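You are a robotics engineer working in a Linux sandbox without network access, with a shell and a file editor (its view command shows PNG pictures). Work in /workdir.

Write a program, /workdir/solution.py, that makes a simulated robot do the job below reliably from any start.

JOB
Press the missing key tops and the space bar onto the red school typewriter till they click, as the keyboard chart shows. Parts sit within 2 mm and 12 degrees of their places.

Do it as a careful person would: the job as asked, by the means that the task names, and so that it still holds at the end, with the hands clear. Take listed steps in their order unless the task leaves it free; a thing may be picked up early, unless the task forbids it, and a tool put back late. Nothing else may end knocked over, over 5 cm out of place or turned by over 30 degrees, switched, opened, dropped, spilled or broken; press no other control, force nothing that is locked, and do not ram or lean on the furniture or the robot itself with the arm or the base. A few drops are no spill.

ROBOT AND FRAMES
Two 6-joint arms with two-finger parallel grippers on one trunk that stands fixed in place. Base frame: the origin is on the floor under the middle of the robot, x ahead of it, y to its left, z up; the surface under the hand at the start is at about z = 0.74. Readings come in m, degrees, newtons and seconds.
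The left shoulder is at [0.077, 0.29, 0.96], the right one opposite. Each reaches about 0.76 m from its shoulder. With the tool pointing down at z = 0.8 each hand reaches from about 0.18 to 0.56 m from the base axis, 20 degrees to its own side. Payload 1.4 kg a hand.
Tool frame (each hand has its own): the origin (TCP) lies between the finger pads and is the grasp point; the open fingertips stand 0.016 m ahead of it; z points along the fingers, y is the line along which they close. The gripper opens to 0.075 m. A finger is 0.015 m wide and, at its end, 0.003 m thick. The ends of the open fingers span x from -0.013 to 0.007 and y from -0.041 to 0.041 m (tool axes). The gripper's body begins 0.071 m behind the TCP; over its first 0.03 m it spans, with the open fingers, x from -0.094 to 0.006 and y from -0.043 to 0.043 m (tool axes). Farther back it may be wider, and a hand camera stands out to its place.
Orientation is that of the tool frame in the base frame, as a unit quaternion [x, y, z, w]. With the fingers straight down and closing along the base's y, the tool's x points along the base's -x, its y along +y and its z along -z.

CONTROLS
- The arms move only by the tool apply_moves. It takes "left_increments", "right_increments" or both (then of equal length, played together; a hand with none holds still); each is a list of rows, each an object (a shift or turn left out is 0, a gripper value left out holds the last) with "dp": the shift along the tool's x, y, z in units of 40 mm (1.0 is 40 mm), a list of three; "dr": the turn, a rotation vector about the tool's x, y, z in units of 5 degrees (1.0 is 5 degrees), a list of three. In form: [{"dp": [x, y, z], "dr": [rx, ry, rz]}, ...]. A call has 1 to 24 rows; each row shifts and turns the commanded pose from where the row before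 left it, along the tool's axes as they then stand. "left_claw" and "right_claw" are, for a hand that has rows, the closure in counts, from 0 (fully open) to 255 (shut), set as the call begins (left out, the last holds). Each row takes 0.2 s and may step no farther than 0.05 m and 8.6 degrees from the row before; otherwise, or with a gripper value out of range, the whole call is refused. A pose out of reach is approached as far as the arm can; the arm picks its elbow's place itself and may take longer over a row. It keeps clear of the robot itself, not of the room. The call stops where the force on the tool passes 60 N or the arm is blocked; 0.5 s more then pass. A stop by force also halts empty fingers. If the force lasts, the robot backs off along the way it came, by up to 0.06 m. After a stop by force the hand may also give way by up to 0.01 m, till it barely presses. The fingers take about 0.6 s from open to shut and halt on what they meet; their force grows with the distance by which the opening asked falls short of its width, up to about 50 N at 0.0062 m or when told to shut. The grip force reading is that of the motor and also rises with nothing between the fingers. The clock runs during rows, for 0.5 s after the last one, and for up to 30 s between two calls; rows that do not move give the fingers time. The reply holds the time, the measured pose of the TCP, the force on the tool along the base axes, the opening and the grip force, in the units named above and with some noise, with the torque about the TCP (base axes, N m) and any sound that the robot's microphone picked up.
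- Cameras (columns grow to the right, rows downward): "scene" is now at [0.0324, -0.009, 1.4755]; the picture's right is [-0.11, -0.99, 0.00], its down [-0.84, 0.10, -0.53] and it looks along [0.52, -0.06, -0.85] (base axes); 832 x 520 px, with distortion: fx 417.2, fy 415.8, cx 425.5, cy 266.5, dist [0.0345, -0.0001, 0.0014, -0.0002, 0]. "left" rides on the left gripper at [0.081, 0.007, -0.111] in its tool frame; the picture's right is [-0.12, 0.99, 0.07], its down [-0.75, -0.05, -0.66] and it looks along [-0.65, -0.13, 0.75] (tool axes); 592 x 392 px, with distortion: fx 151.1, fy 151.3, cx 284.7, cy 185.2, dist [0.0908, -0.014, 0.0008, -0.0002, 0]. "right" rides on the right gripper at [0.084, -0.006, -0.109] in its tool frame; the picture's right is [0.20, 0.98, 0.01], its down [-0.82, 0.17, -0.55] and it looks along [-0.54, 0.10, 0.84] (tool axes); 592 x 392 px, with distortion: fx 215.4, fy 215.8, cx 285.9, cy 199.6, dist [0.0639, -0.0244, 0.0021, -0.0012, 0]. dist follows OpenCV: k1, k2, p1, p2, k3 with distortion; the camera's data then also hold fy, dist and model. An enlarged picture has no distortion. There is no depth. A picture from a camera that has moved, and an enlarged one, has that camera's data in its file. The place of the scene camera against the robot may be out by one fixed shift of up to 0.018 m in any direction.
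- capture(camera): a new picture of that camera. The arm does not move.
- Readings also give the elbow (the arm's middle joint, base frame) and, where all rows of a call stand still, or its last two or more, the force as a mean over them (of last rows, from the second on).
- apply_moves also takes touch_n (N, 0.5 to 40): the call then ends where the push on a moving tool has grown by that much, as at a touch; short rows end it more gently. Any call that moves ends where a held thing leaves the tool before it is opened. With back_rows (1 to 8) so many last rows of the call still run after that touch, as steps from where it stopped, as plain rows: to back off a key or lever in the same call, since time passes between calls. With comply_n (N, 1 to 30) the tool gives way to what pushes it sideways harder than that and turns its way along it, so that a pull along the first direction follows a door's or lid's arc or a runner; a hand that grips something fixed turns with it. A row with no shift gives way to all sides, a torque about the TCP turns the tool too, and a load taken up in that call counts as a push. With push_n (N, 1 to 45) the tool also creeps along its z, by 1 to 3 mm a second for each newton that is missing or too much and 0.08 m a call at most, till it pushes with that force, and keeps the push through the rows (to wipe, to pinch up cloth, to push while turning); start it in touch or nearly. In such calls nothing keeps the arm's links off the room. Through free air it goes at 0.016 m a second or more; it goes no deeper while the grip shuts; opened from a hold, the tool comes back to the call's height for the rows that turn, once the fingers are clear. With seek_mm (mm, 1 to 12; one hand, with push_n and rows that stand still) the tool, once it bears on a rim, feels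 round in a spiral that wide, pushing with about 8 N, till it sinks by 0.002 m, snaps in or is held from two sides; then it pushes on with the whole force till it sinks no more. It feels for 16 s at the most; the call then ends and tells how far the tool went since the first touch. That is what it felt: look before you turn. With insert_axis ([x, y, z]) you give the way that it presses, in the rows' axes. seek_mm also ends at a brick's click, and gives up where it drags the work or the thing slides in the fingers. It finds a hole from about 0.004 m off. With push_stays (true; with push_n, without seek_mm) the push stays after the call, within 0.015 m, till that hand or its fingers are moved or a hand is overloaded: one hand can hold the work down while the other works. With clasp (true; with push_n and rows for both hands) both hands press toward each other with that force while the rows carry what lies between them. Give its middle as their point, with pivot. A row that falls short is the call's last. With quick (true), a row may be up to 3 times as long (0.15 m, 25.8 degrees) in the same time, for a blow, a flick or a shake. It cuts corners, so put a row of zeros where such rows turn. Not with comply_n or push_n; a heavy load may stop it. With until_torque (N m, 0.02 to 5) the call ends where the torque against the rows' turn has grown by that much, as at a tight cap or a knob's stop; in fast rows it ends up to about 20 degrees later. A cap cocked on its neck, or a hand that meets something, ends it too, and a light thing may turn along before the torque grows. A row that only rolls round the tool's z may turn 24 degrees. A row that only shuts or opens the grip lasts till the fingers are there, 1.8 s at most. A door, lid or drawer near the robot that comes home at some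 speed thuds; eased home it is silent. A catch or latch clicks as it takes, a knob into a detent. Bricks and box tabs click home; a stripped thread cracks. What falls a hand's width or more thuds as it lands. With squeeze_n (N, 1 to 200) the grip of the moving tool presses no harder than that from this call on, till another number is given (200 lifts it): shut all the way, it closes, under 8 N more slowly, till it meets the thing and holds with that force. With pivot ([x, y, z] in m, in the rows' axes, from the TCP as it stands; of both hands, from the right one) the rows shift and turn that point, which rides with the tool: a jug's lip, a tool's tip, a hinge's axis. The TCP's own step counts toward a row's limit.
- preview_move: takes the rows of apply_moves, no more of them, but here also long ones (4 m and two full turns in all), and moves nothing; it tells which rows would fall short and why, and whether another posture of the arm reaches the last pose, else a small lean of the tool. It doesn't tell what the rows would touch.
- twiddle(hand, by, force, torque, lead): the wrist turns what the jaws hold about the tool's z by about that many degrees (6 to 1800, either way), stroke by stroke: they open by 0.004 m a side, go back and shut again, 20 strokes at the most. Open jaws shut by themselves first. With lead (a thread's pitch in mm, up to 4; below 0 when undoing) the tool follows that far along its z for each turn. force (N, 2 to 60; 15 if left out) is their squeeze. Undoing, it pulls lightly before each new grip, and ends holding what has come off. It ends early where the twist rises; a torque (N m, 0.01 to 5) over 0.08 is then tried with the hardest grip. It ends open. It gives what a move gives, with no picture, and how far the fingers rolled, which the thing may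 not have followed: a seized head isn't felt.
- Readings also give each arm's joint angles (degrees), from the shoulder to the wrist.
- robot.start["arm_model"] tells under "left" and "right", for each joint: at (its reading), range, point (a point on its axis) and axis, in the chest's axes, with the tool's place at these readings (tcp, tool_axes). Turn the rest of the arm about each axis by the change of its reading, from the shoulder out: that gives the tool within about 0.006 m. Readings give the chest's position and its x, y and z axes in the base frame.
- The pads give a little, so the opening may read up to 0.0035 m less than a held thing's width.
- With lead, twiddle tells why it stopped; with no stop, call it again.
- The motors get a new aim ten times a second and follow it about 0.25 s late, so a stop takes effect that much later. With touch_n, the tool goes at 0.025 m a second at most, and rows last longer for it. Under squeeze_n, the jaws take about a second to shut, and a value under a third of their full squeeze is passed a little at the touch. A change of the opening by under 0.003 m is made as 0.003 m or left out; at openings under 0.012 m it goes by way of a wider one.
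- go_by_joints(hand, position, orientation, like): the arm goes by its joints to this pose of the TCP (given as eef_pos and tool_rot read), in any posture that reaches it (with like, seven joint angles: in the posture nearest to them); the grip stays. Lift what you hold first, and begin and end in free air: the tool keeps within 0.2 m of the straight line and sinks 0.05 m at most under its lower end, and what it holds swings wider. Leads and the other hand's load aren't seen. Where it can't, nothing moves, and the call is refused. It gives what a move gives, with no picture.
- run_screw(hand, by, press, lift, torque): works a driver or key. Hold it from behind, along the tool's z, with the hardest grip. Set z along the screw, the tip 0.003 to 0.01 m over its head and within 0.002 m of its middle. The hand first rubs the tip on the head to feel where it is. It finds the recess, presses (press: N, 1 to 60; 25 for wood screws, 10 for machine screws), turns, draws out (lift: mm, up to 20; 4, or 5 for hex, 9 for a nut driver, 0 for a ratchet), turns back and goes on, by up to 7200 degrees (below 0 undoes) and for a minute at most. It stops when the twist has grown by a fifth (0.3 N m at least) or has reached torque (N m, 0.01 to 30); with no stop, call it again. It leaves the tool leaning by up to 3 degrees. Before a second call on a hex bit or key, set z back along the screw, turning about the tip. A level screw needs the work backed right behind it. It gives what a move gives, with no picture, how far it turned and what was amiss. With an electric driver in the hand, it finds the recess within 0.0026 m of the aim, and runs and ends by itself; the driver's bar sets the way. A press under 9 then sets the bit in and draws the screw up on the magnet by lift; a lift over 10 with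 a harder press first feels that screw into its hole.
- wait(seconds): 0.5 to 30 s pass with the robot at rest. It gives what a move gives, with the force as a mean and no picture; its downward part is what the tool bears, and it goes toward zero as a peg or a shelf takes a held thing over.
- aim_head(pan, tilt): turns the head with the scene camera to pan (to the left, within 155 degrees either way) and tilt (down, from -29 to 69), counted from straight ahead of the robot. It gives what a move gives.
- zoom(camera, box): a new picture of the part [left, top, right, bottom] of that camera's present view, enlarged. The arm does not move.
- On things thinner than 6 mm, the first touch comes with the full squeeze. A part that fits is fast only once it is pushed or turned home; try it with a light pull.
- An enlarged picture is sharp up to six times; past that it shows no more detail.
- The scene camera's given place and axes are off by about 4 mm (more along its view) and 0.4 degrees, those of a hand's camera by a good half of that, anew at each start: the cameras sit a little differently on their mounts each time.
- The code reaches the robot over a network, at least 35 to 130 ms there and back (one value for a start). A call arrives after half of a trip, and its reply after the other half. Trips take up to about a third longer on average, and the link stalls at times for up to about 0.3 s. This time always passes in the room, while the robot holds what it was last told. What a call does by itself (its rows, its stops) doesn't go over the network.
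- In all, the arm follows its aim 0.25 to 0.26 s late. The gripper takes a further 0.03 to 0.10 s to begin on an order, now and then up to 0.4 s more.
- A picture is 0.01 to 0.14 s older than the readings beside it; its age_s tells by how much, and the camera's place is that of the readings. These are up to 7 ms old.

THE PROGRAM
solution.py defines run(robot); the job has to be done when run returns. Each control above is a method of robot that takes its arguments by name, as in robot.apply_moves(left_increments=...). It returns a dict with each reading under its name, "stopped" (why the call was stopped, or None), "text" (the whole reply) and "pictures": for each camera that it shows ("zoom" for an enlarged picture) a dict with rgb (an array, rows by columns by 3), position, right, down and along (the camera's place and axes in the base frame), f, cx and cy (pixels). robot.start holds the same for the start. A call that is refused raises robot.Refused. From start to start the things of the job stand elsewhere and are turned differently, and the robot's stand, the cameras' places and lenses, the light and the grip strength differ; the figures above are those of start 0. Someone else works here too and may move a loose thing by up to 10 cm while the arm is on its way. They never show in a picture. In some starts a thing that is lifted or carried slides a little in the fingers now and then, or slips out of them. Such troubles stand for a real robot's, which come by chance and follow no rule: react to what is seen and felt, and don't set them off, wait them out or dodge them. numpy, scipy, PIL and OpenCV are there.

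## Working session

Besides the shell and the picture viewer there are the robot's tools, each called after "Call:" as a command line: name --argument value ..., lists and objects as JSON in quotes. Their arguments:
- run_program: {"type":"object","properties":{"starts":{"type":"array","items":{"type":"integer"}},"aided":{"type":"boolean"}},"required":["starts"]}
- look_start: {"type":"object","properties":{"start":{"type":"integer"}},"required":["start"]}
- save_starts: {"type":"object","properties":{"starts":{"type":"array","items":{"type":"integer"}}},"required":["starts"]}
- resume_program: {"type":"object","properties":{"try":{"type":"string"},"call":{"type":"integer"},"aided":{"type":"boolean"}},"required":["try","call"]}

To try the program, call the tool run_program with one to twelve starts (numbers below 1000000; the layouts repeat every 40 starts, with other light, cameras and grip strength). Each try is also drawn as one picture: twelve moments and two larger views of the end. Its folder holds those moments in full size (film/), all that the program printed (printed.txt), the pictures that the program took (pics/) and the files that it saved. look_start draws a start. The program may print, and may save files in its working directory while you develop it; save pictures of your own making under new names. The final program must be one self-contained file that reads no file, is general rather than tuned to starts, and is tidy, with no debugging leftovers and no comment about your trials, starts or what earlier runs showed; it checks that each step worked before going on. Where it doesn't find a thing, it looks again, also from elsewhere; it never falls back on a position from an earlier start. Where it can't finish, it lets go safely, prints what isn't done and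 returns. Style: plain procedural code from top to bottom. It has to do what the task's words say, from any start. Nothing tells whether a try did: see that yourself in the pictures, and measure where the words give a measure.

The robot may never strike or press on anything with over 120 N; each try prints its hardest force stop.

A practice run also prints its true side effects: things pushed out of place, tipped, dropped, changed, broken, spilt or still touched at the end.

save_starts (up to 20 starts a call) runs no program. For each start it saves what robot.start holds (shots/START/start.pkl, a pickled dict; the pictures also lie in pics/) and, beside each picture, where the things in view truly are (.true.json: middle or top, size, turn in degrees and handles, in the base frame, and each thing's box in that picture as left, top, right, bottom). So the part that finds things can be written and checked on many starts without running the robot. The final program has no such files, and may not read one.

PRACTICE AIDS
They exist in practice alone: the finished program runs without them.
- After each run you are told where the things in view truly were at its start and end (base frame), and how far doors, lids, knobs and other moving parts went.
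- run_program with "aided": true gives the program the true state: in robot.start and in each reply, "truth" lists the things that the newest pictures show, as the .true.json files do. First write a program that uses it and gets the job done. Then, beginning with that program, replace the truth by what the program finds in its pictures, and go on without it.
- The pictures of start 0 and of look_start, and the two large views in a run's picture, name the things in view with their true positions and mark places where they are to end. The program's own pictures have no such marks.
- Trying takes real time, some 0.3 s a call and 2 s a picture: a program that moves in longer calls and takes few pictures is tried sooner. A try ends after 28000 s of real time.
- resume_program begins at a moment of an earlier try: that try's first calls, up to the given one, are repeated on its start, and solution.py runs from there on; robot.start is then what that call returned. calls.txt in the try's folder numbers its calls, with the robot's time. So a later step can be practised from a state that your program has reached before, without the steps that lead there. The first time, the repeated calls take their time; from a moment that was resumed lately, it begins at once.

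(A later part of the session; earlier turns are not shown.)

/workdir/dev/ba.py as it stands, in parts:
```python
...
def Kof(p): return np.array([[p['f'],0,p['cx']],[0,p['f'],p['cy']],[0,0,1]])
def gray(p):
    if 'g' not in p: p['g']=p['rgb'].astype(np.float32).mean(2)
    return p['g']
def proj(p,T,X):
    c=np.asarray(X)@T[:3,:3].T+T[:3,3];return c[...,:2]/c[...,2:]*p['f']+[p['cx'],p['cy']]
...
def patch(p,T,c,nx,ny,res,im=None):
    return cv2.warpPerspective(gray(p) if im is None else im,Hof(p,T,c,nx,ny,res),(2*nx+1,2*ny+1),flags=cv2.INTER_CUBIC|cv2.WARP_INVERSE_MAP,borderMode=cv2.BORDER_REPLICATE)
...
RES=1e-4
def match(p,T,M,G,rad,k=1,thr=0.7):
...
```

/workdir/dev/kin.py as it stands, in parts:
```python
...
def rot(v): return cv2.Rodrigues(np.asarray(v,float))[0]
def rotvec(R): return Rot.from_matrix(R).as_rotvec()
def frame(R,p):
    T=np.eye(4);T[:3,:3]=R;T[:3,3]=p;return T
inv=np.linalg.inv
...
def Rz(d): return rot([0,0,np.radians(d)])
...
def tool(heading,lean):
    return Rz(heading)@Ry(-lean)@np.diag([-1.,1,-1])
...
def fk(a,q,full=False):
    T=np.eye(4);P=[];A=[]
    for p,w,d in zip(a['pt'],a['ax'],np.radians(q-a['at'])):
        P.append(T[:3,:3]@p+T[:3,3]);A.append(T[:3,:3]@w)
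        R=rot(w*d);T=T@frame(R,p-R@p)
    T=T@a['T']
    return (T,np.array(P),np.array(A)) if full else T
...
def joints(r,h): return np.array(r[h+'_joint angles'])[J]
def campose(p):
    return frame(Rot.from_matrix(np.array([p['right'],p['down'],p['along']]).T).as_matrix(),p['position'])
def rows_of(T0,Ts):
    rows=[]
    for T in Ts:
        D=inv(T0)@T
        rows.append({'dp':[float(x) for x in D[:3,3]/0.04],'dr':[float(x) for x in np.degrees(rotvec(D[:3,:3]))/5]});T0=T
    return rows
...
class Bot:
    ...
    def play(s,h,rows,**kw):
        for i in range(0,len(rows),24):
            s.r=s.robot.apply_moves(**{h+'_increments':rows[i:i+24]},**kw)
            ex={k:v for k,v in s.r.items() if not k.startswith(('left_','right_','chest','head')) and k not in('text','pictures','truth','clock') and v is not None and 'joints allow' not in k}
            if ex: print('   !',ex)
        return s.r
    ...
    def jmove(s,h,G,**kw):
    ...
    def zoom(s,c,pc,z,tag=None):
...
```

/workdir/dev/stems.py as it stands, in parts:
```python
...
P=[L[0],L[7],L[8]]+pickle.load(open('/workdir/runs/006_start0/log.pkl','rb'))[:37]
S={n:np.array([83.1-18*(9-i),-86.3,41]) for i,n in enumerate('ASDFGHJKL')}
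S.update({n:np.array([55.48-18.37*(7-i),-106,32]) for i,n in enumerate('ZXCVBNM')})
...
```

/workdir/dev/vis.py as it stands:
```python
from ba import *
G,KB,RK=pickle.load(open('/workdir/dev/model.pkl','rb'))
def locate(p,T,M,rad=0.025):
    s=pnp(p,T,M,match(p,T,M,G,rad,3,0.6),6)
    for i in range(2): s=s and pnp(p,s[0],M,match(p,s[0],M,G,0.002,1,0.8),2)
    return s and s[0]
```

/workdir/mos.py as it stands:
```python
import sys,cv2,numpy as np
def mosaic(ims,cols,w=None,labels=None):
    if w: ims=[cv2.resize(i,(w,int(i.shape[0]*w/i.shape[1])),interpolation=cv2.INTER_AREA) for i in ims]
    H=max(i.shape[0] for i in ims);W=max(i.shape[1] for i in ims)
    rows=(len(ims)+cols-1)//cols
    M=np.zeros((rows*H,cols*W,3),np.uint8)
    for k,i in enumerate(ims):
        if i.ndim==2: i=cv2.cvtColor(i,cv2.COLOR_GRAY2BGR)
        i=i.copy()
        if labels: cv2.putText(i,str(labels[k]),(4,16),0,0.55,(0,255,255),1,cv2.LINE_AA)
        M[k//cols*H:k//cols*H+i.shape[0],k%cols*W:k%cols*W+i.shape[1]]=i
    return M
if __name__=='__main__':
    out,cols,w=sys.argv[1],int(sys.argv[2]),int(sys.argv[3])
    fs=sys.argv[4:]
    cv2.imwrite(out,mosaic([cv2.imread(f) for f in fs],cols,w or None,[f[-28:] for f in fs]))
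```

View /workdir/tmp/a.png

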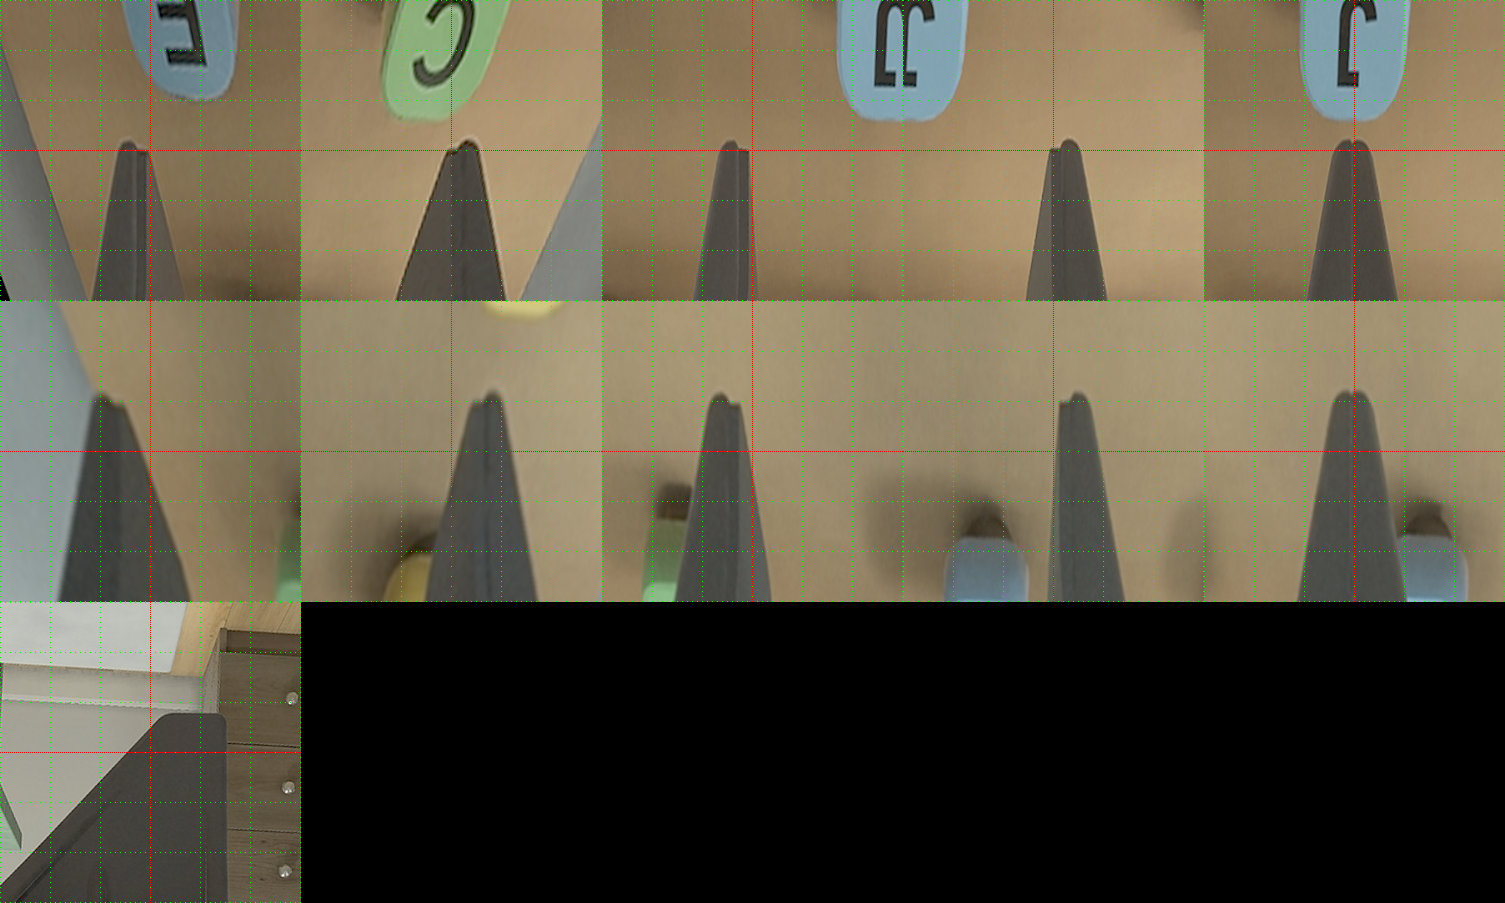

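```bash
cd /workdir; cat > dev/exp.py <<'E'
from vis import *
np.set_printoptions(suppress=True,linewidth=200)
def tr(v): return frame(np.eye(3),v)
class Ex(Bot):
    def see(s,h,M,W,at,z=2.2,rad=0.025):
        p=s.zoom(h,(inv(s.T(h)@s.cam[h])@W@np.r_[at,1])[:3],z)
        T=locate(p,inv(campose(p))@W,M,rad)
        if T is None: print('lost');return W
        p['T']=T
        return s.T(h)@s.cam[h]@T
    def step(s,h,d,n=1,still=0,**kw):
        R=s.T(h)[:3,:3]
        return s.play(h,[{'dp':[float(v) for v in R.T@np.array(d)/0.04/n]}]*n+[{}]*still,**kw)
    def servo(s,h,M,W,goal,at,tol=0.0006,n=6):
        for i in range(n):
            s.lin(h,W@goal,0.01)
            W=s.see(h,M,W,at)
            E=inv(W)@s.T(h);e=(E-goal)[:3,3]
            print('   servo',(e*1000).round(2),np.degrees(rotvec(E[:3,:3]@goal[:3,:3].T)).round(1))
            if np.abs(e[:2]).max()<tol and abs(e[2])<2*tol: break
        return W
    def held(s,h,n,H,show=True):
        "H: key in tool"
        p=s.zoom(h,(inv(s.cam[h])@H)[:3,3],6)
        g=G[n];ny,nx=np.array(g.shape)//2
        o=match(p,inv(s.cam[h])@H,{n:np.zeros(3)},G,0.008,1,0.4)
        if not o: print('no key');return H
        c=(inv(s.cam[h])@H)[:3,3];c=inv(Kof(p))@np.r_[o[n][0],1]*c[2]
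        H=frame(H[:3,:3],(s.cam[h]@np.r_[c,1])[:3])
        nz=lambda a:((a-a.mean())/a.std()).ravel()
        gb=nz(cv2.GaussianBlur(g,(0,0),2))
        f=lambda x:nz(cv2.GaussianBlur(patch(p,inv(s.cam[h])@H@frame(rot(x[3:]*0.1),x[:3]/1000),np.zeros(3),nx,ny,RES),(0,0),2))-gb
        x=np.zeros(6)
        for i in range(15):
            Jm=np.array([(f(x+e*0.1)-f(x-e*0.1))/0.2 for e in np.eye(6)]).T
            x-=np.linalg.solve(Jm.T@Jm+0.1*np.eye(6),Jm.T@f(x))
        H2=H@frame(rot(x[3:]*0.1),x[:3]/1000)
        if show: print('   held ray',(H[:3,3]*1000).round(2),'fit',(H2[:3,3]*1000).round(2),np.degrees(x[3:]*0.1).round(1),'ncc',round(1-(f(x)**2).mean()/2,3))
        return H
STEM={n:np.array([-80.2+18.13*i,-87.15,48.45])/1000 for i,n in enumerate('ASDFGHJKL')}
STEM.update({n:np.array([-74.15+18.5*i,-105.3,39.45])/1000 for i,n in enumerate('ZXCVBNM')})
def grasp(lean,d,xt=0.002,hd=90):
    R=tool(hd,lean);return frame(R,np.array([0,0,-d])-R@[xt,0,0.016])
claw=lambda w:int(round(255*(1-w/0.075)))
E
cat > solution.py <<'E'
import sys,pickle; sys.path.insert(0,'/workdir/dev')
from exp import *
def run(robot):
    b=Ex(robot);h='right';n='J'
    W=frame(Rz(-87),[0.537,-0.037,0.74]);R=frame(Rz(-87),[0.424,-0.302,0.7655]);M=RK[h]
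    g=grasp(10,0.004);k=tr(M[n])
    b.jmove('left',frame(tool(-60,80),[0.35,0.0,0.95]))
    b.jmove(h,R@tr([0,0,0.04])@k@g,right_claw=claw(0.022))
    R=b.see(h,M,R,[0,-0.02,0])
    R=b.servo(h,M,R,tr([0,0,0.012])@k@g,[0,-0.03,0],0.001)
    R=b.servo(h,M,R,k@g,[0,-0.03,0])
    H=inv(b.T(h))@R@k;print(H[:3,3]*1000);b.held(h,n,H)
    b.play(h,[{}]*5,right_claw=255,squeeze_n=20);print(b.r['right_width'],b.r['right_grip_force'])
    R=b.see(h,M,R,[0,-0.03,0]);H=inv(b.T(h))@R@k;print(H[:3,3]*1000);b.held(h,n,H)
    for i in range(4): b.step(h,R[:3,2]*0.004);print(b.r['right_force']);b.held(h,n,H)
    b.step(h,[0,0,0.1],4)
    b.jmove(h,frame(tool(0,10),[0.38,-0.08,1.0]))
    for z in(2,6): b.zoom('left',(inv(b.T('left')@b.cam['left'])@b.T(h)@H)[:3,3],z)
    b.jmove('left',frame(tool(0,20),[0.3,0.45,0.98]))
    at=STEM[n]+[0,0.02,0.01]
    b.jmove(h,W@tr(STEM[n]+[0,0,0.05])@inv(H))
    W=b.see(h,KB,W,at);H=b.held(h,n,H)
    W=b.servo(h,KB,W,tr(STEM[n]+[0,0,0.015])@inv(H),at,0.001)
    W=b.servo(h,KB,W,tr(STEM[n]+[0,0,0.007])@inv(H),at,0.0004,10)
    for i in range(16):
        b.step(h,-W[:3,2]*(0.001 if i<8 else 0.002),still=2)
        W=b.see(h,KB,W,at,rad=0.005);H2=b.held(h,n,H)
        print(i,'key',(((inv(W)@b.T(h)@H2)[:3,3]-STEM[n])*1000).round(2),'hand',(((inv(W)@b.T(h)@H)[:3,3]-STEM[n])*1000).round(2),b.r['right_force'],b.r['right_eef_pos'],b.r['right_width'])
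        if 'click' in b.r['text'] or b.r['right_force'][2]>30: print(b.r['text']);break
    b.play(h,[{}]*3,right_claw=claw(0.02))
    b.step(h,[0,0,0.03],3)
    W=b.see(h,KB,W,at);b.see(h,KB,W,STEM[n],5)
    pickle.dump(b.log,open('log.pkl','wb'))
E
```

```text
(no output)
```

Call:
run_program --starts '[0]' --aided true

```text
start 0: the program ran to its end; ended at 80 s after 105 calls; force stops 0; side effects: the hand isn't clear of top j; picture: runs/009_start0/film.png
truly, at the start (base frame, m): red school typewriter middle [0.537, -0.037, 0.816], turned -87.0 degrees; space bar middle [0.507, -0.298, 0.762], turned -87.0 degrees; letter a key top middle [0.383, -0.304, 0.761], turned -87.0 degrees; letter s key top middle [0.452, 0.314, 0.761], turned -89.0 degrees; letter d key top middle [0.37, 0.265, 0.761], turned -89.0 degrees; letter f key top middle [0.426, -0.349, 0.761], turned -87.0 degrees; letter g key top middle [0.413, 0.218, 0.761], turned -89.0 degrees; letter h key top middle [0.385, -0.351, 0.761], turned -87.0 degrees; letter j key top middle [0.424, -0.302, 0.761], turned -87.0 degrees; letter k key top middle [0.454, 0.219, 0.761], turned -89.0 degrees; letter l key top middle [0.411, 0.313, 0.761], turned -89.0 degrees; letter z key top middle [0.371, 0.217, 0.761], turned -89.0 degrees; letter x key top middle [0.465, -0.3, 0.761], turned -87.0 degrees; letter c key top middle [0.422, -0.255, 0.761], turned -87.0 degrees; letter v key top middle [0.369, 0.312, 0.761], turned -89.0 degrees; letter b key top middle [0.463, -0.252, 0.761], turned -87.0 degrees
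truly, at the end (base frame, m): red school typewriter middle [0.537, -0.037, 0.816], turned -87.0 degrees; space bar middle [0.507, -0.298, 0.762], turned -87.0 degrees; letter a key top middle [0.383, -0.304, 0.761], turned -87.0 degrees; letter s key top middle [0.452, 0.314, 0.761], turned -89.0 degrees; letter d key top middle [0.37, 0.265, 0.761], turned -89.0 degrees; letter f key top middle [0.426, -0.349, 0.761], turned -87.0 degrees; letter g key top middle [0.413, 0.218, 0.761], turned -89.0 degrees; letter h key top middle [0.385, -0.351, 0.761], turned -87.0 degrees; letter j key top middle [0.455, -0.079, 0.788], turned -90.0 degrees; letter k key top middle [0.454, 0.219, 0.761], turned -89.0 degrees; letter l key top middle [0.411, 0.313, 0.761], turned -89.0 degrees; letter z key top middle [0.371, 0.217, 0.761], turned -89.0 degrees; letter x key top middle [0.465, -0.3, 0.761], turned -87.0 degrees; letter c key top middle [0.422, -0.255, 0.761], turned -87.0 degrees; letter v key top middle [0.369, 0.312, 0.761], turned -89.0 degrees; letter b key top middle [0.463, -0.252, 0.761], turned -87.0 degrees
0.82  5.88] [-2.2, -0.9, 1.2] [0.4538, -0.0789, 0.8074] 0.014
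   held ray [ 0.28 -0.22 10.83] fit [-13.05   0.6   30.24] [ 8.1 -9.4 -5.7] ncc 0.803
3 key [ 0.36 -0.89  5.78] hand [ 0.36 -0.89  5.78] [-2.0, -1.3, 4.4] [0.4536, -0.0789, 0.8069] 0.014
   held ray [ 0.28 -0.22 10.83] fit [-12.93   0.6   30.06] [ 8.2 -8.6 -5.2] ncc 0.804
4 key [ 0.38 -1.36  5.07] hand [ 0.39 -1.36  5.07] [-0.6, 0.3, 5.5] [0.4532, -0.0791, 0.8062] 0.014
   held ray [ 0.28 -0.22 10.83] fit [-13.59   0.64  31.03] [ 9.  -8.8 -5.8] ncc 0.803
5 key [ 0.38 -1.36  5.07] hand [ 0.39 -1.36  5.07] [-0.8, 0.5, 4.9] [0.4532, -0.0791, 0.8062] 0.014
   held ray [ 0.28 -0.22 10.83] fit [-13.43   0.63  30.8 ] [ 8.6 -9.  -5.7] ncc 0.804
6 key [ 0.38 -1.41  5.  ] hand [ 0.38 -1.41  5.  ] [-0.7, -0.3, 9.6] [0.4527, -0.0787, 0.8059] 0.014
   held ray [ 0.28 -0.22 10.83] fit [-13.1    0.61  30.31] [ 8.3 -8.6 -5.1] ncc 0.804
7 key [ 0.38 -1.4   5.01] hand [ 0.39 -1.4   5.  ] [-1.3, 1.0, 8.7] [0.453, -0.0792, 0.8057] 0.014
   held ray [ 0.28 -0.22 10.83] fit [-13.23   0.61  30.49] [ 8.4 -8.8 -5.2] ncc 0.806
8 key [ 0.38 -1.41  5.  ] hand [ 0.39 -1.41  4.99] [0.3, 1.0, 12.9] [0.4527, -0.079, 0.8053] 0.014
   held ray [ 0.28 -0.22 10.83] fit [-12.99   0.59  30.15] [ 8.4 -9.  -5.6] ncc 0.805
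9 key [ 0.35 -1.41  4.97] hand [ 0.36 -1.41  4.97] [-2.5, -0.8, 13.4] [0.4528, -0.0791, 0.8048] 0.014
   held ray [ 0.28 -0.22 10.83] fit [-12.09   0.54  28.83] [ 7.5 -9.2 -5.3] ncc 0.807
10 key [ 0.35 -1.41  4.97] hand [ 0.36 -1.41  4.96] [-0.9, 0.5, 17.6] [0.4527, -0.0792, 0.8045] 0.014
   held ray [ 0.28 -0.22 10.83] fit [-12.37   0.56  29.25] [ 7.8 -8.9 -5.1] ncc 0.805
11 key [ 0.37 -1.4   4.97] hand [ 0.38 -1.41  4.96] [-1.1, 0.4, 20.6] [0.4523, -0.0788, 0.804] 0.014
   held ray [ 0.28 -0.22 10.83] fit [-12.     0.53  28.7 ] [ 7.4 -9.2 -5. ] ncc 0.804
12 key [ 0.35 -1.4   4.93] hand [ 0.36 -1.41  4.92] [-1.7, -0.3, 23.5] [0.4522, -0.0791, 0.8035] 0.014
   held ray [ 0.28 -0.22 10.83] fit [-12.96   0.6   30.1 ] [ 8.2 -9.1 -5.1] ncc 0.804
13 key [ 0.36 -1.41  4.95] hand [ 0.37 -1.41  4.94] [-5.0, -0.9, 24.6] [0.4522, -0.0787, 0.8029] 0.014
   held ray [ 0.28 -0.22 10.83] fit [-13.83   0.66  31.37] [ 9.2 -8.8 -5.4] ncc 0.805
14 key [ 0.33 -1.4   4.95] hand [ 0.34 -1.4   4.94] [-4.5, -1.0, 27.9] [0.4513, -0.079, 0.8023] 0.014
   held ray [ 0.28 -0.22 10.83] fit [-13.2    0.62  30.45] [ 8.6 -9.1 -5.3] ncc 0.804
15 key [ 0.33 -1.41  4.94] hand [ 0.34 -1.41  4.94] [-3.8, -1.0, 28.0] [0.451, -0.0792, 0.8012] 0.014
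lost
```

```bash
cd /workdir; head -48 runs/009_start0/printed.txt; ls runs/009_start0/pics/*zoom.png | wc -l; python3 - <<'E'
import pickle,cv2
from mos import mosaic
L=pickle.load(open('runs/009_start0/log.pkl','rb'))
k=[i for i,p in enumerate(L) if p['cam']=='left']
ids=[k[0]-7,k[0]-5,k[0]-1]+k+[k[1]+2,-4,-3,-1]
cv2.imwrite('tmp/a.png',mosaic([L[i]['rgb'][...,::-1] for i in ids],3,None,ids))
E
```

```text
   servo [-1.96 -1.37  0.62] [-0.2 -0.3  0.5]
   servo [-0.41 -0.95 -1.1 ] [-0.2  0.1  0.1]
   servo [-0.17  1.15  0.16] [ 0.3  0.  -0.2]
   servo [ 0.12  0.32 -0.64] [-0.1  0.1 -0.2]
[ 1.49970829  0.1135793  11.37931434]
   held ray [ 1.5   0.21 11.37] fit [2.44 0.12 9.91] [-2.1 -3.7  1. ] ncc 0.925
0.014 17.6
[ 0.71275687  0.16707278 11.0657864 ]
   held ray [ 0.26 -0.22 10.82] fit [-2.57 -0.13 14.74] [ -4.1 -13.8   2.4] ncc 0.701
[-0.3, 0.3, -1.1]
   held ray [ 0.26 -0.22 10.82] fit [-3.37 -0.07 15.94] [ -2.7 -12.7   1.9] ncc 0.705
[2.8, 0.5, -0.7]
   held ray [ 0.27 -0.22 10.82] fit [-2.73 -0.11 15.06] [ -2.5 -12.7   1.9] ncc 0.721
[-1.6, 1.0, -0.4]
   held ray [ 0.27 -0.22 10.82] fit [-2.33 -0.15 14.48] [ -2.9 -13.5   2.1] ncc 0.726
[1.3, 0.0, -0.5]
   held ray [ 0.27 -0.22 10.82] fit [-2.78 -0.11 15.14] [ -2.4 -13.2   2.3] ncc 0.735
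   held ray [ 0.28 -0.23 10.83] fit [-8.46  0.21 23.48] [  2.6 -17.5  -0.6] ncc 0.769
   servo [-0.81 -1.48 -0.9 ] [-0.2 -0.2  0.7]
   servo [ 1.05 -0.25 -1.54] [-0.2  0.1 -0.1]
   servo [ 1.43  0.19 -1.09] [ 0.   0.  -0.3]
   servo [-0.18  1.28  1.62] [ 0.2  0.1 -0.2]
   servo [-0.76  0.07 -0.01] [ 0.1  0.1 -0.2]
   servo [-0.42 -0.55  1.41] [0.1 0.  0.2]
   servo [-0.63 -0.73 -0.46] [ 0.   0.  -0.1]
   servo [-0.38 -0.74 -0.48] [ 0.  -0.   0.2]
   servo [-0.62  0.48  0.27] [0.1 0.  0.3]
   servo [ 0.24 -0.25  0.04] [-0.2  0.  -0. ]
   held ray [ 0.28 -0.22 10.83] fit [-13.22   0.61  30.49] [ 8.1 -9.5 -5.5] ncc 0.805
0 key [ 0.34 -0.66  6.07] hand [ 0.35 -0.67  6.07] [-1.5, -0.2, 1.6] [0.4539, -0.0787, 0.8078] 0.014
   held ray [ 0.28 -0.22 10.83] fit [-13.52   0.64  30.93] [ 8.5 -9.1 -5.8] ncc 0.806
1 key [ 0.33 -0.76  5.93] hand [ 0.34 -0.76  5.93] [-0.6, 0.4, 3.7] [0.4538, -0.0788, 0.8076] 0.014
   held ray [ 0.28 -0.22 10.83] fit [-13.54   0.64  30.96] [ 8.5 -9.1 -5.8] ncc 0.804
2 key [ 0.37 -0.81  5.89] hand [ 0.38 -0.82  5.88] [-2.2, -0.9, 1.2] [0.4538, -0.0789, 0.8074] 0.014
   held ray [ 0.28 -0.22 10.83] fit [-13.05   0.6   30.24] [ 8.1 -9.4 -5.7] ncc 0.803
3 key [ 0.36 -0.89  5.78] hand [ 0.36 -0.89  5.78] [-2.0, -1.3, 4.4] [0.4536, -0.0789, 0.8069] 0.014
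   held ray [ 0.28 -0.22 10.83] fit [-12.93   0.6   30.06] [ 8.2 -8.6 -5.2] ncc 0.804
4 key [ 0.38 -1.36  5.07] hand [ 0.39 -1.36  5.07] [-0.6, 0.3, 5.5] [0.4532, -0.0791, 0.8062] 0.014
   held ray [ 0.28 -0.22 10.83] fit [-13.59   0.64  31.03] [ 9.  -8.8 -5.8] ncc 0.803
5 key [ 0.38 -1.36  5.07] hand [ 0.39 -1.36  5.07] [-0.8, 0.5, 4.9] [0.4532, -0.0791, 0.8062] 0.014
   held ray [ 0.28 -0.22 10.83] fit [-13.43   0.63  30.8 ] [ 8.6 -9.  -5.7] ncc 0.804
6 key [ 0.38 -1.41  5.  ] hand [ 0.38 -1.41  5.  ] [-0.7, -0.3, 9.6] [0.4527, -0.0787, 0.8059] 0.014
   held ray [ 0.28 -0.22 10.83] fit [-13.1    0.61  30.31] [ 8.3 -8.6 -5.1] ncc 0.804
7 key [ 0.38 -1.4   5.01] hand [ 0.39 -1.4   5.  ] [-1.3, 1.0, 8.7] [0.453, -0.0792, 0.8057] 0.014
   held ray [ 0.28 -0.22 10.83] fit [-13.23   0.61  30.49] [ 8.4 -8.8 -5.2] ncc 0.806
8 key [ 0.38 -1.41  5.  ] hand [ 0.39 -1.41  4.99] [0.3, 1.0, 12.9] [0.4527, -0.079, 0.8053] 0.014
   held ray [ 0.28 -0.22 10.83] fit [-12.99   0.59  30.15] [ 8.4 -9.  -5.6] ncc 0.805
9 key [ 0.35 -1.41  4.97] hand [ 0.36 -1.41  4.97] [-2.5, -0.8, 13.4] [0.4528, -0.0791, 0.8048] 0.014
60
```

View /workdir/tmp/a.png

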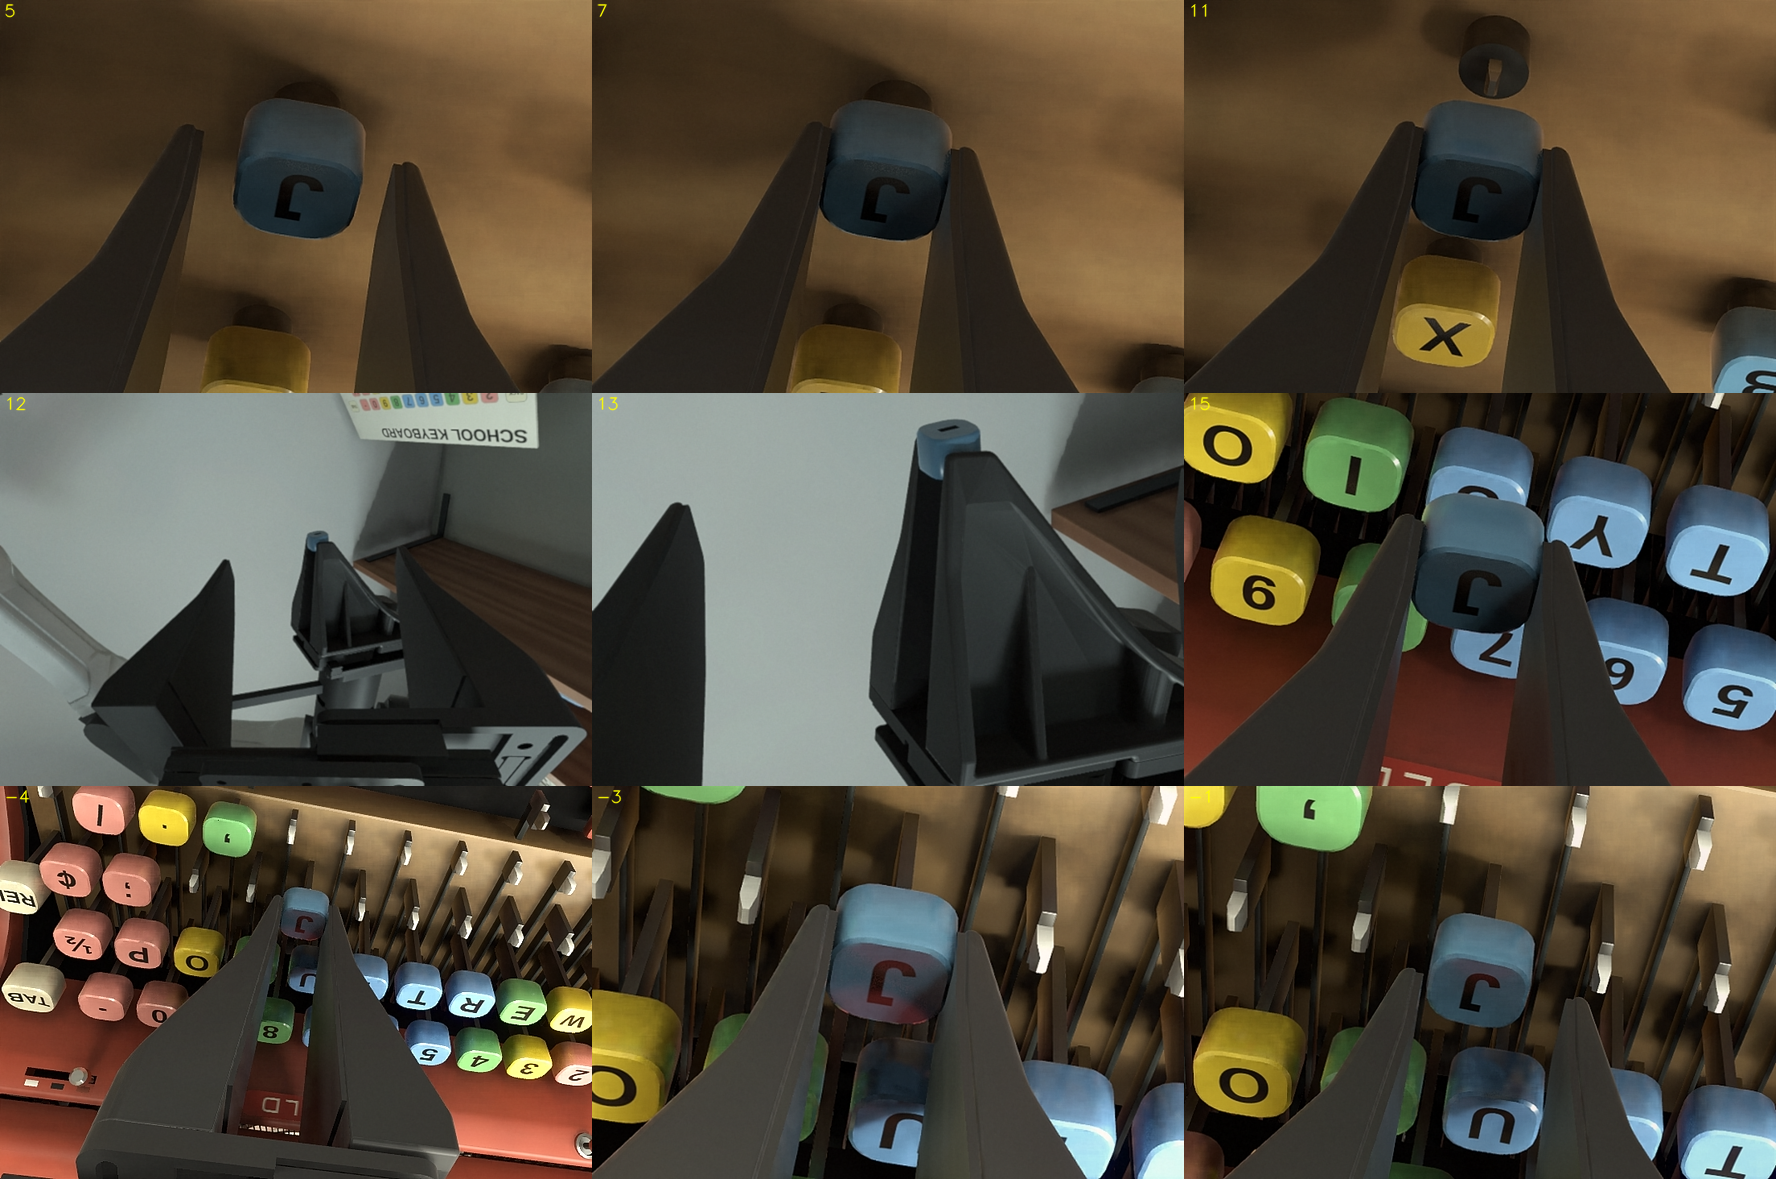

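```bash
cd /workdir; cat > dev/dish.py <<'E'
from vis import *
M,B,Ts,obs=pickle.load(open('m2.pkl','rb'))
L=[q['pictures']['zoom'] for q in pickle.load(open('/workdir/runs/005_start0/log.pkl','rb'))]
P=[L[0],L[7],L[8]]+pickle.load(open('/workdir/runs/006_start0/log.pkl','rb'))[:37]
gx,gy=np.meshgrid(np.arange(-42,43)*RES,-np.arange(-42,43)*RES)
def dp(p,T,c,hf):
    uv=proj(p,T,np.dstack([gx,gy,hf(gx,gy)])+c).astype(np.float32)
    return cv2.remap(p['rgb'][...,1].astype(np.float32),uv,None,cv2.INTER_CUBIC)
def bp(a): return cv2.GaussianBlur(a,(0,0),1.5)-cv2.GaussianBlur(a,(0,0),10)
ids=[i for i in Ts if P[i]['f']>600]
for pw in(1,2):
  for d in(0,0.4,0.6,0.8,1.0,1.2):
    best=[]
    for z0 in np.arange(0,0.8,0.1)*d if d else [0]:
        hf=lambda x,y:(((x/0.0066)**2+(y/0.006)**2)**(pw/2)*d-z0)/1000
        sc=[]
        for n in 'ERUOP5680':
            A=np.array([bp(dp(P[i],Ts[i],KB[n],hf)).ravel() for i in ids if n in obs[i]]);A/=A.std(1)[:,None]
            sc.append(A.mean(0).std())
        best.append((round(float(np.mean(sc)),4),round(float(z0),2)))
    print(pw,d,max(best))
E
cd dev; python3 dish.py
```

```text
1 0 (0.9832, 0.0)
1 0.4 (0.9871, 0.16)
1 0.6 (0.9838, 0.24)
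1 0.8 (0.9771, 0.32)
1 1.0 (0.9673, 0.4)
1 1.2 (0.9553, 0.48)
2 0 (0.9832, 0.0)
2 0.4 (0.9871, 0.08)
2 0.6 (0.9853, 0.12)
2 0.8 (0.9811, 0.16)
2 1.0 (0.9747, 0.2)
2 1.2 (0.9667, 0.24)
```

```bash
cd /workdir; python3 - <<'E'
import re
s=open('dev/ba.py').read()
s=s.replace("p['rgb'].astype(np.float32).mean(2)","p['rgb'][...,1].astype(np.float32)")
open('dev/ba.py','w').write(s)
s=open('dev/exp.py').read()
a=s.index("        nz=lambda");b=s.index("STEM={")
s=s[:a]+'''        nz=lambda a:((a-a.mean())/a.std()).ravel()
        bp=lambda a:nz(cv2.GaussianBlur(a,(0,0),2)-cv2.GaussianBlur(a,(0,0),10))
        gb=bp(g)
        D=lambda x:frame(rot(x[2:]*[0.1,0,0]),np.r_[x[:2],0]/1000)
        f=lambda x:bp(patch(p,inv(s.cam[h])@H@D(x),np.zeros(3),nx,ny,RES))-gb
        x=np.zeros(3)
        for i in range(8):
            Jm=np.array([(f(x+e*0.1)-f(x-e*0.1))/0.2 for e in np.eye(3)]).T
            x-=np.linalg.solve(Jm.T@Jm+0.1*np.eye(3),Jm.T@f(x))
        s.pitch=round(float(np.degrees(x[2]*0.1)),1)
        if show: print('   held ray',(H[:3,3]*1000).round(2),'pitch',s.pitch,'ncc',round(1-(f(x)**2).mean()/2,3))
        return H
'''+s[b:]
s+='''
def grip(lean,fwd,dn,hd=90):
    R=tool(hd,lean);return frame(R,Rz(hd)@np.array([fwd,0,-dn])-R@[0.0065,0,0.016])
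'''
open('dev/exp.py','w').write(s)
E
cat > solution.py <<'E'
import sys,pickle; sys.path.insert(0,'/workdir/dev')
from exp import *
def run(robot):
  b=Ex(robot);h='right'
  W=frame(Rz(-87),[0.537,-0.037,0.74]);R=frame(Rz(-87),[0.424,-0.302,0.7655]);M=dict(RK[h])
  b.jmove('left',frame(tool(0,20),[0.3,0.45,0.98]))
  for n in 'JHF':
    print('=====',n)
    g=grip(28,-0.003,0.0045);k=tr(M[n])
    b.jmove(h,R@tr([0,0,0.07])@k@g,right_claw=claw(0.022))
    R=b.see(h,M,R,[0,-0.02,0],1.5)
    R=b.servo(h,M,R,tr([0,0,0.012])@k@g,[0,-0.02,0],0.002)
    R=b.servo(h,M,R,k@g,[0,-0.02,0],0.0008)
    H=inv(b.T(h))@R@k;print(H[:3,3]*1000);b.held(h,n,H)
    b.play(h,[{}]*5,right_claw=claw(0.0115));print(b.r['right_width'],b.r['right_grip_force'])
    R=b.see(h,M,R,[0,-0.02,0]);H=inv(b.T(h))@R@k;print(H[:3,3]*1000);b.held(h,n,H)
    b.step(h,R[:3,2]*0.08,8);del M[n]
    at=STEM[n]+[0,0.02,0.01]
    b.jmove(h,W@tr(STEM[n]+[0,0,0.05])@inv(H))
    W=b.see(h,KB,W,at);H=b.held(h,n,H)
    W=b.servo(h,KB,W,tr(STEM[n]+[0,0,0.015])@inv(H),at,0.002)
    def rep(i,full=True):
        nonlocal W
        W=b.see(h,KB,W,at,rad=0.005);H2=b.held(h,n,H,False) if full else H
        e=((inv(W)@b.T(h)@H2)[:3,3]-STEM[n])*1000
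        if full: print(i,'key',e.round(2),'slip',((H2-H)[:3,3]*1000).round(2),b.pitch,b.r['right_force'],b.r['right_width'])
        return e
    if n=='J':
        rng=np.random.default_rng(0)
        for dq in([1,-1,1,1,1,1],[-1,-1,-1,-1,-1,-1],[0.6,-0.5,0.5,0,0,0]):
            q=joints(b.r,h);T0=fk(b.arm[h],q);T1=fk(b.arm[h],q+dq);c=np.zeros(3);E=[]
            for i in range(9):
                t=rng.uniform(-1,1,3) if i<8 else np.zeros(3);D=tr(W[:3,:3]@(t-c)/1000);c=t
                b.play(h,rows_of(T0,[D@T1,D@T1,D@T0]));E.append(rep(i,False)-c)
            print(dq,((T1-T0)[:3,3]*1000).round(1),np.mean(E[1:],0).round(2),np.std(E[1:],0).round(2))
    W=b.servo(h,KB,W,tr(STEM[n]+[0,0,0.007])@inv(H),at,0.0005 if n=='J' else 0.001,8)
    if n=='J':
      for i in range(14):
        b.step(h,-W[:3,2]*(0.001 if i<4 else 0.002),still=2);rep(i)
        if 'click' in b.r['text'] or b.r['right_force'][2]>30: break
    else:
        rep('before')
        b.play(h,[{}]*3,push_n=15,seek_mm=3,insert_axis=[float(v) for v in -H[:3,2]]);rep('seek');print(b.r['clock'])
    b.play(h,[{}]*3,right_claw=claw(0.0155));rep('open');print(b.r['right_grip_force'])
    b.step(h,[0,0,0.07],7)
    W=b.see(h,KB,W,at);b.zoom(h,(inv(b.T(h)@b.cam[h])@W@np.r_[STEM[n],1])[:3],5)
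    pickle.dump(b.log,open('log.pkl','wb'))
E
```

```text
(no output)
```

Call:
run_program --starts '[0]' --aided true

```text
start 0: the program ran to its end; ended at 154 s after 197 calls; force stops 0; side effects: none; picture: runs/010_start0/film.png
truly, at the start (base frame, m): red school typewriter middle [0.537, -0.037, 0.816], turned -87.0 degrees; space bar middle [0.507, -0.298, 0.762], turned -87.0 degrees; letter a key top middle [0.383, -0.304, 0.761], turned -87.0 degrees; letter s key top middle [0.452, 0.314, 0.761], turned -89.0 degrees; letter d key top middle [0.37, 0.265, 0.761], turned -89.0 degrees; letter f key top middle [0.426, -0.349, 0.761], turned -87.0 degrees; letter g key top middle [0.413, 0.218, 0.761], turned -89.0 degrees; letter h key top middle [0.385, -0.351, 0.761], turned -87.0 degrees; letter j key top middle [0.424, -0.302, 0.761], turned -87.0 degrees; letter k key top middle [0.454, 0.219, 0.761], turned -89.0 degrees; letter l key top middle [0.411, 0.313, 0.761], turned -89.0 degrees; letter z key top middle [0.371, 0.217, 0.761], turned -89.0 degrees; letter x key top middle [0.465, -0.3, 0.761], turned -87.0 degrees; letter c key top middle [0.422, -0.255, 0.761], turned -87.0 degrees; letter v key top middle [0.369, 0.312, 0.761], turned -89.0 degrees; letter b key top middle [0.463, -0.252, 0.761], turned -87.0 degrees
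truly, at the end (base frame, m): red school typewriter middle [0.537, -0.037, 0.816], turned -87.0 degrees; space bar middle [0.507, -0.298, 0.762], turned -87.0 degrees; letter a key top middle [0.383, -0.304, 0.761], turned -87.0 degrees; letter s key top middle [0.452, 0.314, 0.761], turned -89.0 degrees; letter d key top middle [0.37, 0.265, 0.761], turned -89.0 degrees; letter f key top middle [0.452, -0.025, 0.787], turned -87.0 degrees; letter g key top middle [0.413, 0.218, 0.761], turned -89.0 degrees; letter h key top middle [0.454, -0.061, 0.787], turned -87.0 degrees; letter j key top middle [0.455, -0.079, 0.787], turned -87.0 degrees; letter k key top middle [0.454, 0.219, 0.761], turned -89.0 degrees; letter l key top middle [0.411, 0.313, 0.761], turned -89.0 degrees; letter z key top middle [0.371, 0.217, 0.761], turned -89.0 degrees; letter x key top middle [0.465, -0.3, 0.761], turned -87.0 degrees; letter c key top middle [0.422, -0.255, 0.761], turned -87.0 degrees; letter v key top middle [0.369, 0.312, 0.761], turned -89.0 degrees; letter b key top middle [0.463, -0.252, 0.761], turned -87.0 degrees
-8.7, -3.4, 28.5] 0.0137
lost
open key [  5.27  -0.36 -10.59] slip [-1.67 -7.05 -0.27] 8.9 [-2.8, -1.1, 5.7] 0.0182
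13.0
===== H
   servo [-1.46  2.18  1.5 ] [0.3 0.1 0.1]
   servo [-1.59 -0.1  -0.28] [-0.   0.1  0.1]
   servo [-0.86  1.19  0.53] [0.  0.1 0.1]
   servo [-0.3   0.1  -0.06] [-0.1  0.1  0. ]
[ 1.786162   -0.31437588 13.33769813]
   held ray [ 0.84 -0.28 12.73] pitch -2.4 ncc 0.492
0.0137 19.8
[ 1.65087559 -0.00765184 13.46634266]
   held ray [ 0.36 -0.26 12.67] pitch -0.4 ncc 0.425
   held ray [ 1.5  -0.18 13.39] pitch 0.7 ncc 0.903
   servo [-2.26 -1.46  0.99] [-0.   0.1  0.3]
   servo [ 0.   -0.91 -0.98] [-0.1  0.  -0. ]
   servo [ 0.03  0.79 -0.23] [-0.1  0.  -0.1]
before key [0.03 0.73 6.72] slip [ 0.04 -0.    0.03] -0.1 [-0.2, 0.4, 0.3] 0.0137
   ! {'stopped': 'stopped in row 3 (right hand): it sank and bears again, or is held from two sides; the commanded pose is now the measured one', 'the right tool went since the first touch': [-0.0004, 0.0001, -0.001], 'heard': 'snap', 'stopped in row 3 (right hand)': 'it sank and bears again, or is held from two sides; the commanded pose is now the measured one'}
seek key [0.08 0.03 0.49] slip [ 0.02 -0.02  0.02] -1.1 [-2.7, -1.3, 0.4] 0.0137
119.1
open key [0.01 0.02 0.49] slip [ 0.1  -0.65  0.14] 0.1 [-1.9, -0.2, 2.4] 0.0157
0.0
===== F
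   servo [-3.11  2.49  1.81] [0.4 0.2 0.1]
   servo [-2.38  0.17 -0.63] [ 0.  -0.1 -0.1]
   servo [-0.17 -1.68 -1.31] [-0.2 -0.2  0.1]
   servo [ 0.19 -0.1   1.83] [-0.1 -0.3  0.1]
   servo [ 0.09  0.75 -0.41] [0.4 0.  0.1]
[ 2.28802468  0.06956327 12.70962701]
   held ray [ 2.2   0.06 12.66] pitch 0.9 ncc 0.856
0.0137 20.0
[ 2.6095818   0.17087084 12.53235475]
   held ray [ 1.   -0.56 11.59] pitch -3.2 ncc 0.474
   held ray [ 2.38 -0.3  12.44] pitch 1.2 ncc 0.928
   servo [-0.34  0.62 -0.6 ] [ 0.1  0.3 -0. ]
   servo [ 0.24 -0.28  0.58] [-0.1 -0.2 -0.3]
before key [ 0.29 -0.3   7.57] slip [0.01 0.   0.01] 0.8 [1.2, 1.1, -0.2] 0.0137
   ! {'stopped': 'stopped in row 3 (right hand): it sank and bears again, or is held from two sides; the commanded pose is now the measured one', 'the right tool went since the first touch': [-0.0003, -0.0001, -0.0008], 'heard': 'snap', 'stopped in row 3 (right hand)': 'it sank and bears again, or is held from two sides; the commanded pose is now the measured one'}
seek key [ 0.09 -0.38  0.74] slip [ 0.01 -0.01  0.01] 0.9 [0.1, 0.2, 1.0] 0.0137
148.5
open key [ 0.13 -0.31  0.68] slip [ 0.06 -0.02  0.04] 0.8 [0.0, 0.0, 1.8] 0.0157
0.0
```

```bash
cd /workdir; grep -v servo $(ls -d runs/*|tail -1)/printed.txt | head -40
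```

```text
===== J
[ 1.92389256  0.17889789 13.25789209]
no key
0.0137 19.8
[ 2.28484758  0.10411277 13.06746398]
no key
   held ray [ 2.07 -0.22 12.96] pitch 0.3 ncc 0.945
[1, -1, 1, 1, 1, 1] [-9.3  0.8  1.5] [-0.49 -1.34 13.19] [0.55 0.67 0.68]
[-1, -1, -1, -1, -1, -1] [13.4  1.3 13.9] [ 0.43  5.27 18.37] [0.43 0.69 0.75]
[0.6, -0.5, 0.5, 0, 0, 0] [-4.   3.1  1.2] [-1.87 -1.6  13.67] [0.44 0.56 0.37]
0 key [ 0.96 -1.13  4.23] slip [ 0.13 -0.08  0.1 ] -2.6 [0.6, 1.2, 1.2] 0.0137
1 key [ 0.87 -1.01  3.32] slip [ 0.13 -0.08  0.1 ] -2.5 [-0.1, 0.0, 1.1] 0.0137
2 key [ 0.43 -0.81  2.95] slip [ 0.13 -0.08  0.09] -2.7 [0.4, 0.1, 1.6] 0.0137
3 key [ 0.4  -0.97  2.72] slip [ 0.13 -0.08  0.09] -2.5 [-1.2, -0.1, 3.1] 0.0137
4 key [ 0.2  -1.02  0.86] slip [ 0.13 -0.08  0.09] -2.4 [-3.5, -0.5, 3.9] 0.0137
5 key [ 0.17 -1.01  0.58] slip [ 0.12 -0.08  0.09] -2.5 [-3.4, -1.2, 5.3] 0.0137
6 key [ 0.18 -1.01  0.58] slip [ 0.12 -0.08  0.09] -2.6 [-3.8, -0.6, 9.2] 0.0137
7 key [ 0.16 -0.85  0.56] slip [ 0.01 -0.07  0.01] 8.8 [-2.3, -1.3, 13.5] 0.0137
8 key [ 0.05 -0.28  0.51] slip [-0.34 -0.04 -0.21] 5.4 [-3.8, -0.9, 14.5] 0.0137
   ! {'heard': 'snap'}
9 key [0.07 0.38 0.32] slip [-0.83 -0.03 -0.53] -0.3 [-5.2, -1.6, 17.3] 0.0137
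10 key [0.02 0.55 0.21] slip [-0.96 -0.   -0.62] 0.2 [-8.1, -2.5, 22.3] 0.0137
11 key [-0.05  0.82  0.11] slip [-1.19  0.02 -0.77] -0.1 [-8.7, -3.1, 27.2] 0.0137
12 key [-0.1   1.15  0.  ] slip [-1.5   0.03 -0.96] -0.5 [-9.7, -1.9, 27.4] 0.0137
13 key [-0.05  1.4  -0.2 ] slip [-1.76 -0.01 -1.13] -0.6 [-8.7, -3.4, 28.5] 0.0137
lost
open key [  5.27  -0.36 -10.59] slip [-1.67 -7.05 -0.27] 8.9 [-2.8, -1.1, 5.7] 0.0182
13.0
===== H
[ 1.786162   -0.31437588 13.33769813]
   held ray [ 0.84 -0.28 12.73] pitch -2.4 ncc 0.492
0.0137 19.8
[ 1.65087559 -0.00765184 13.46634266]
   held ray [ 0.36 -0.26 12.67] pitch -0.4 ncc 0.425
   held ray [ 1.5  -0.18 13.39] pitch 0.7 ncc 0.903
before key [0.03 0.73 6.72] slip [ 0.04 -0.    0.03] -0.1 [-0.2, 0.4, 0.3] 0.0137
   ! {'stopped': 'stopped in row 3 (right hand): it sank and bears again, or is held from two sides; the commanded pose is now the measured one', 'the right tool went since the first touch': [-0.0004, 0.0001, -0.001], 'heard': 'snap', 'stopped in row 3 (right hand)': 'it sank and bears again, or is held from two sides; the commanded pose is now the measured one'}
seek key [0.08 0.03 0.49] slip [ 0.02 -0.02  0.02] -1.1 [-2.7, -1.3, 0.4] 0.0137
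119.1
open key [0.01 0.02 0.49] slip [ 0.1  -0.65  0.14] 0.1 [-1.9, -0.2, 2.4] 0.0157
```

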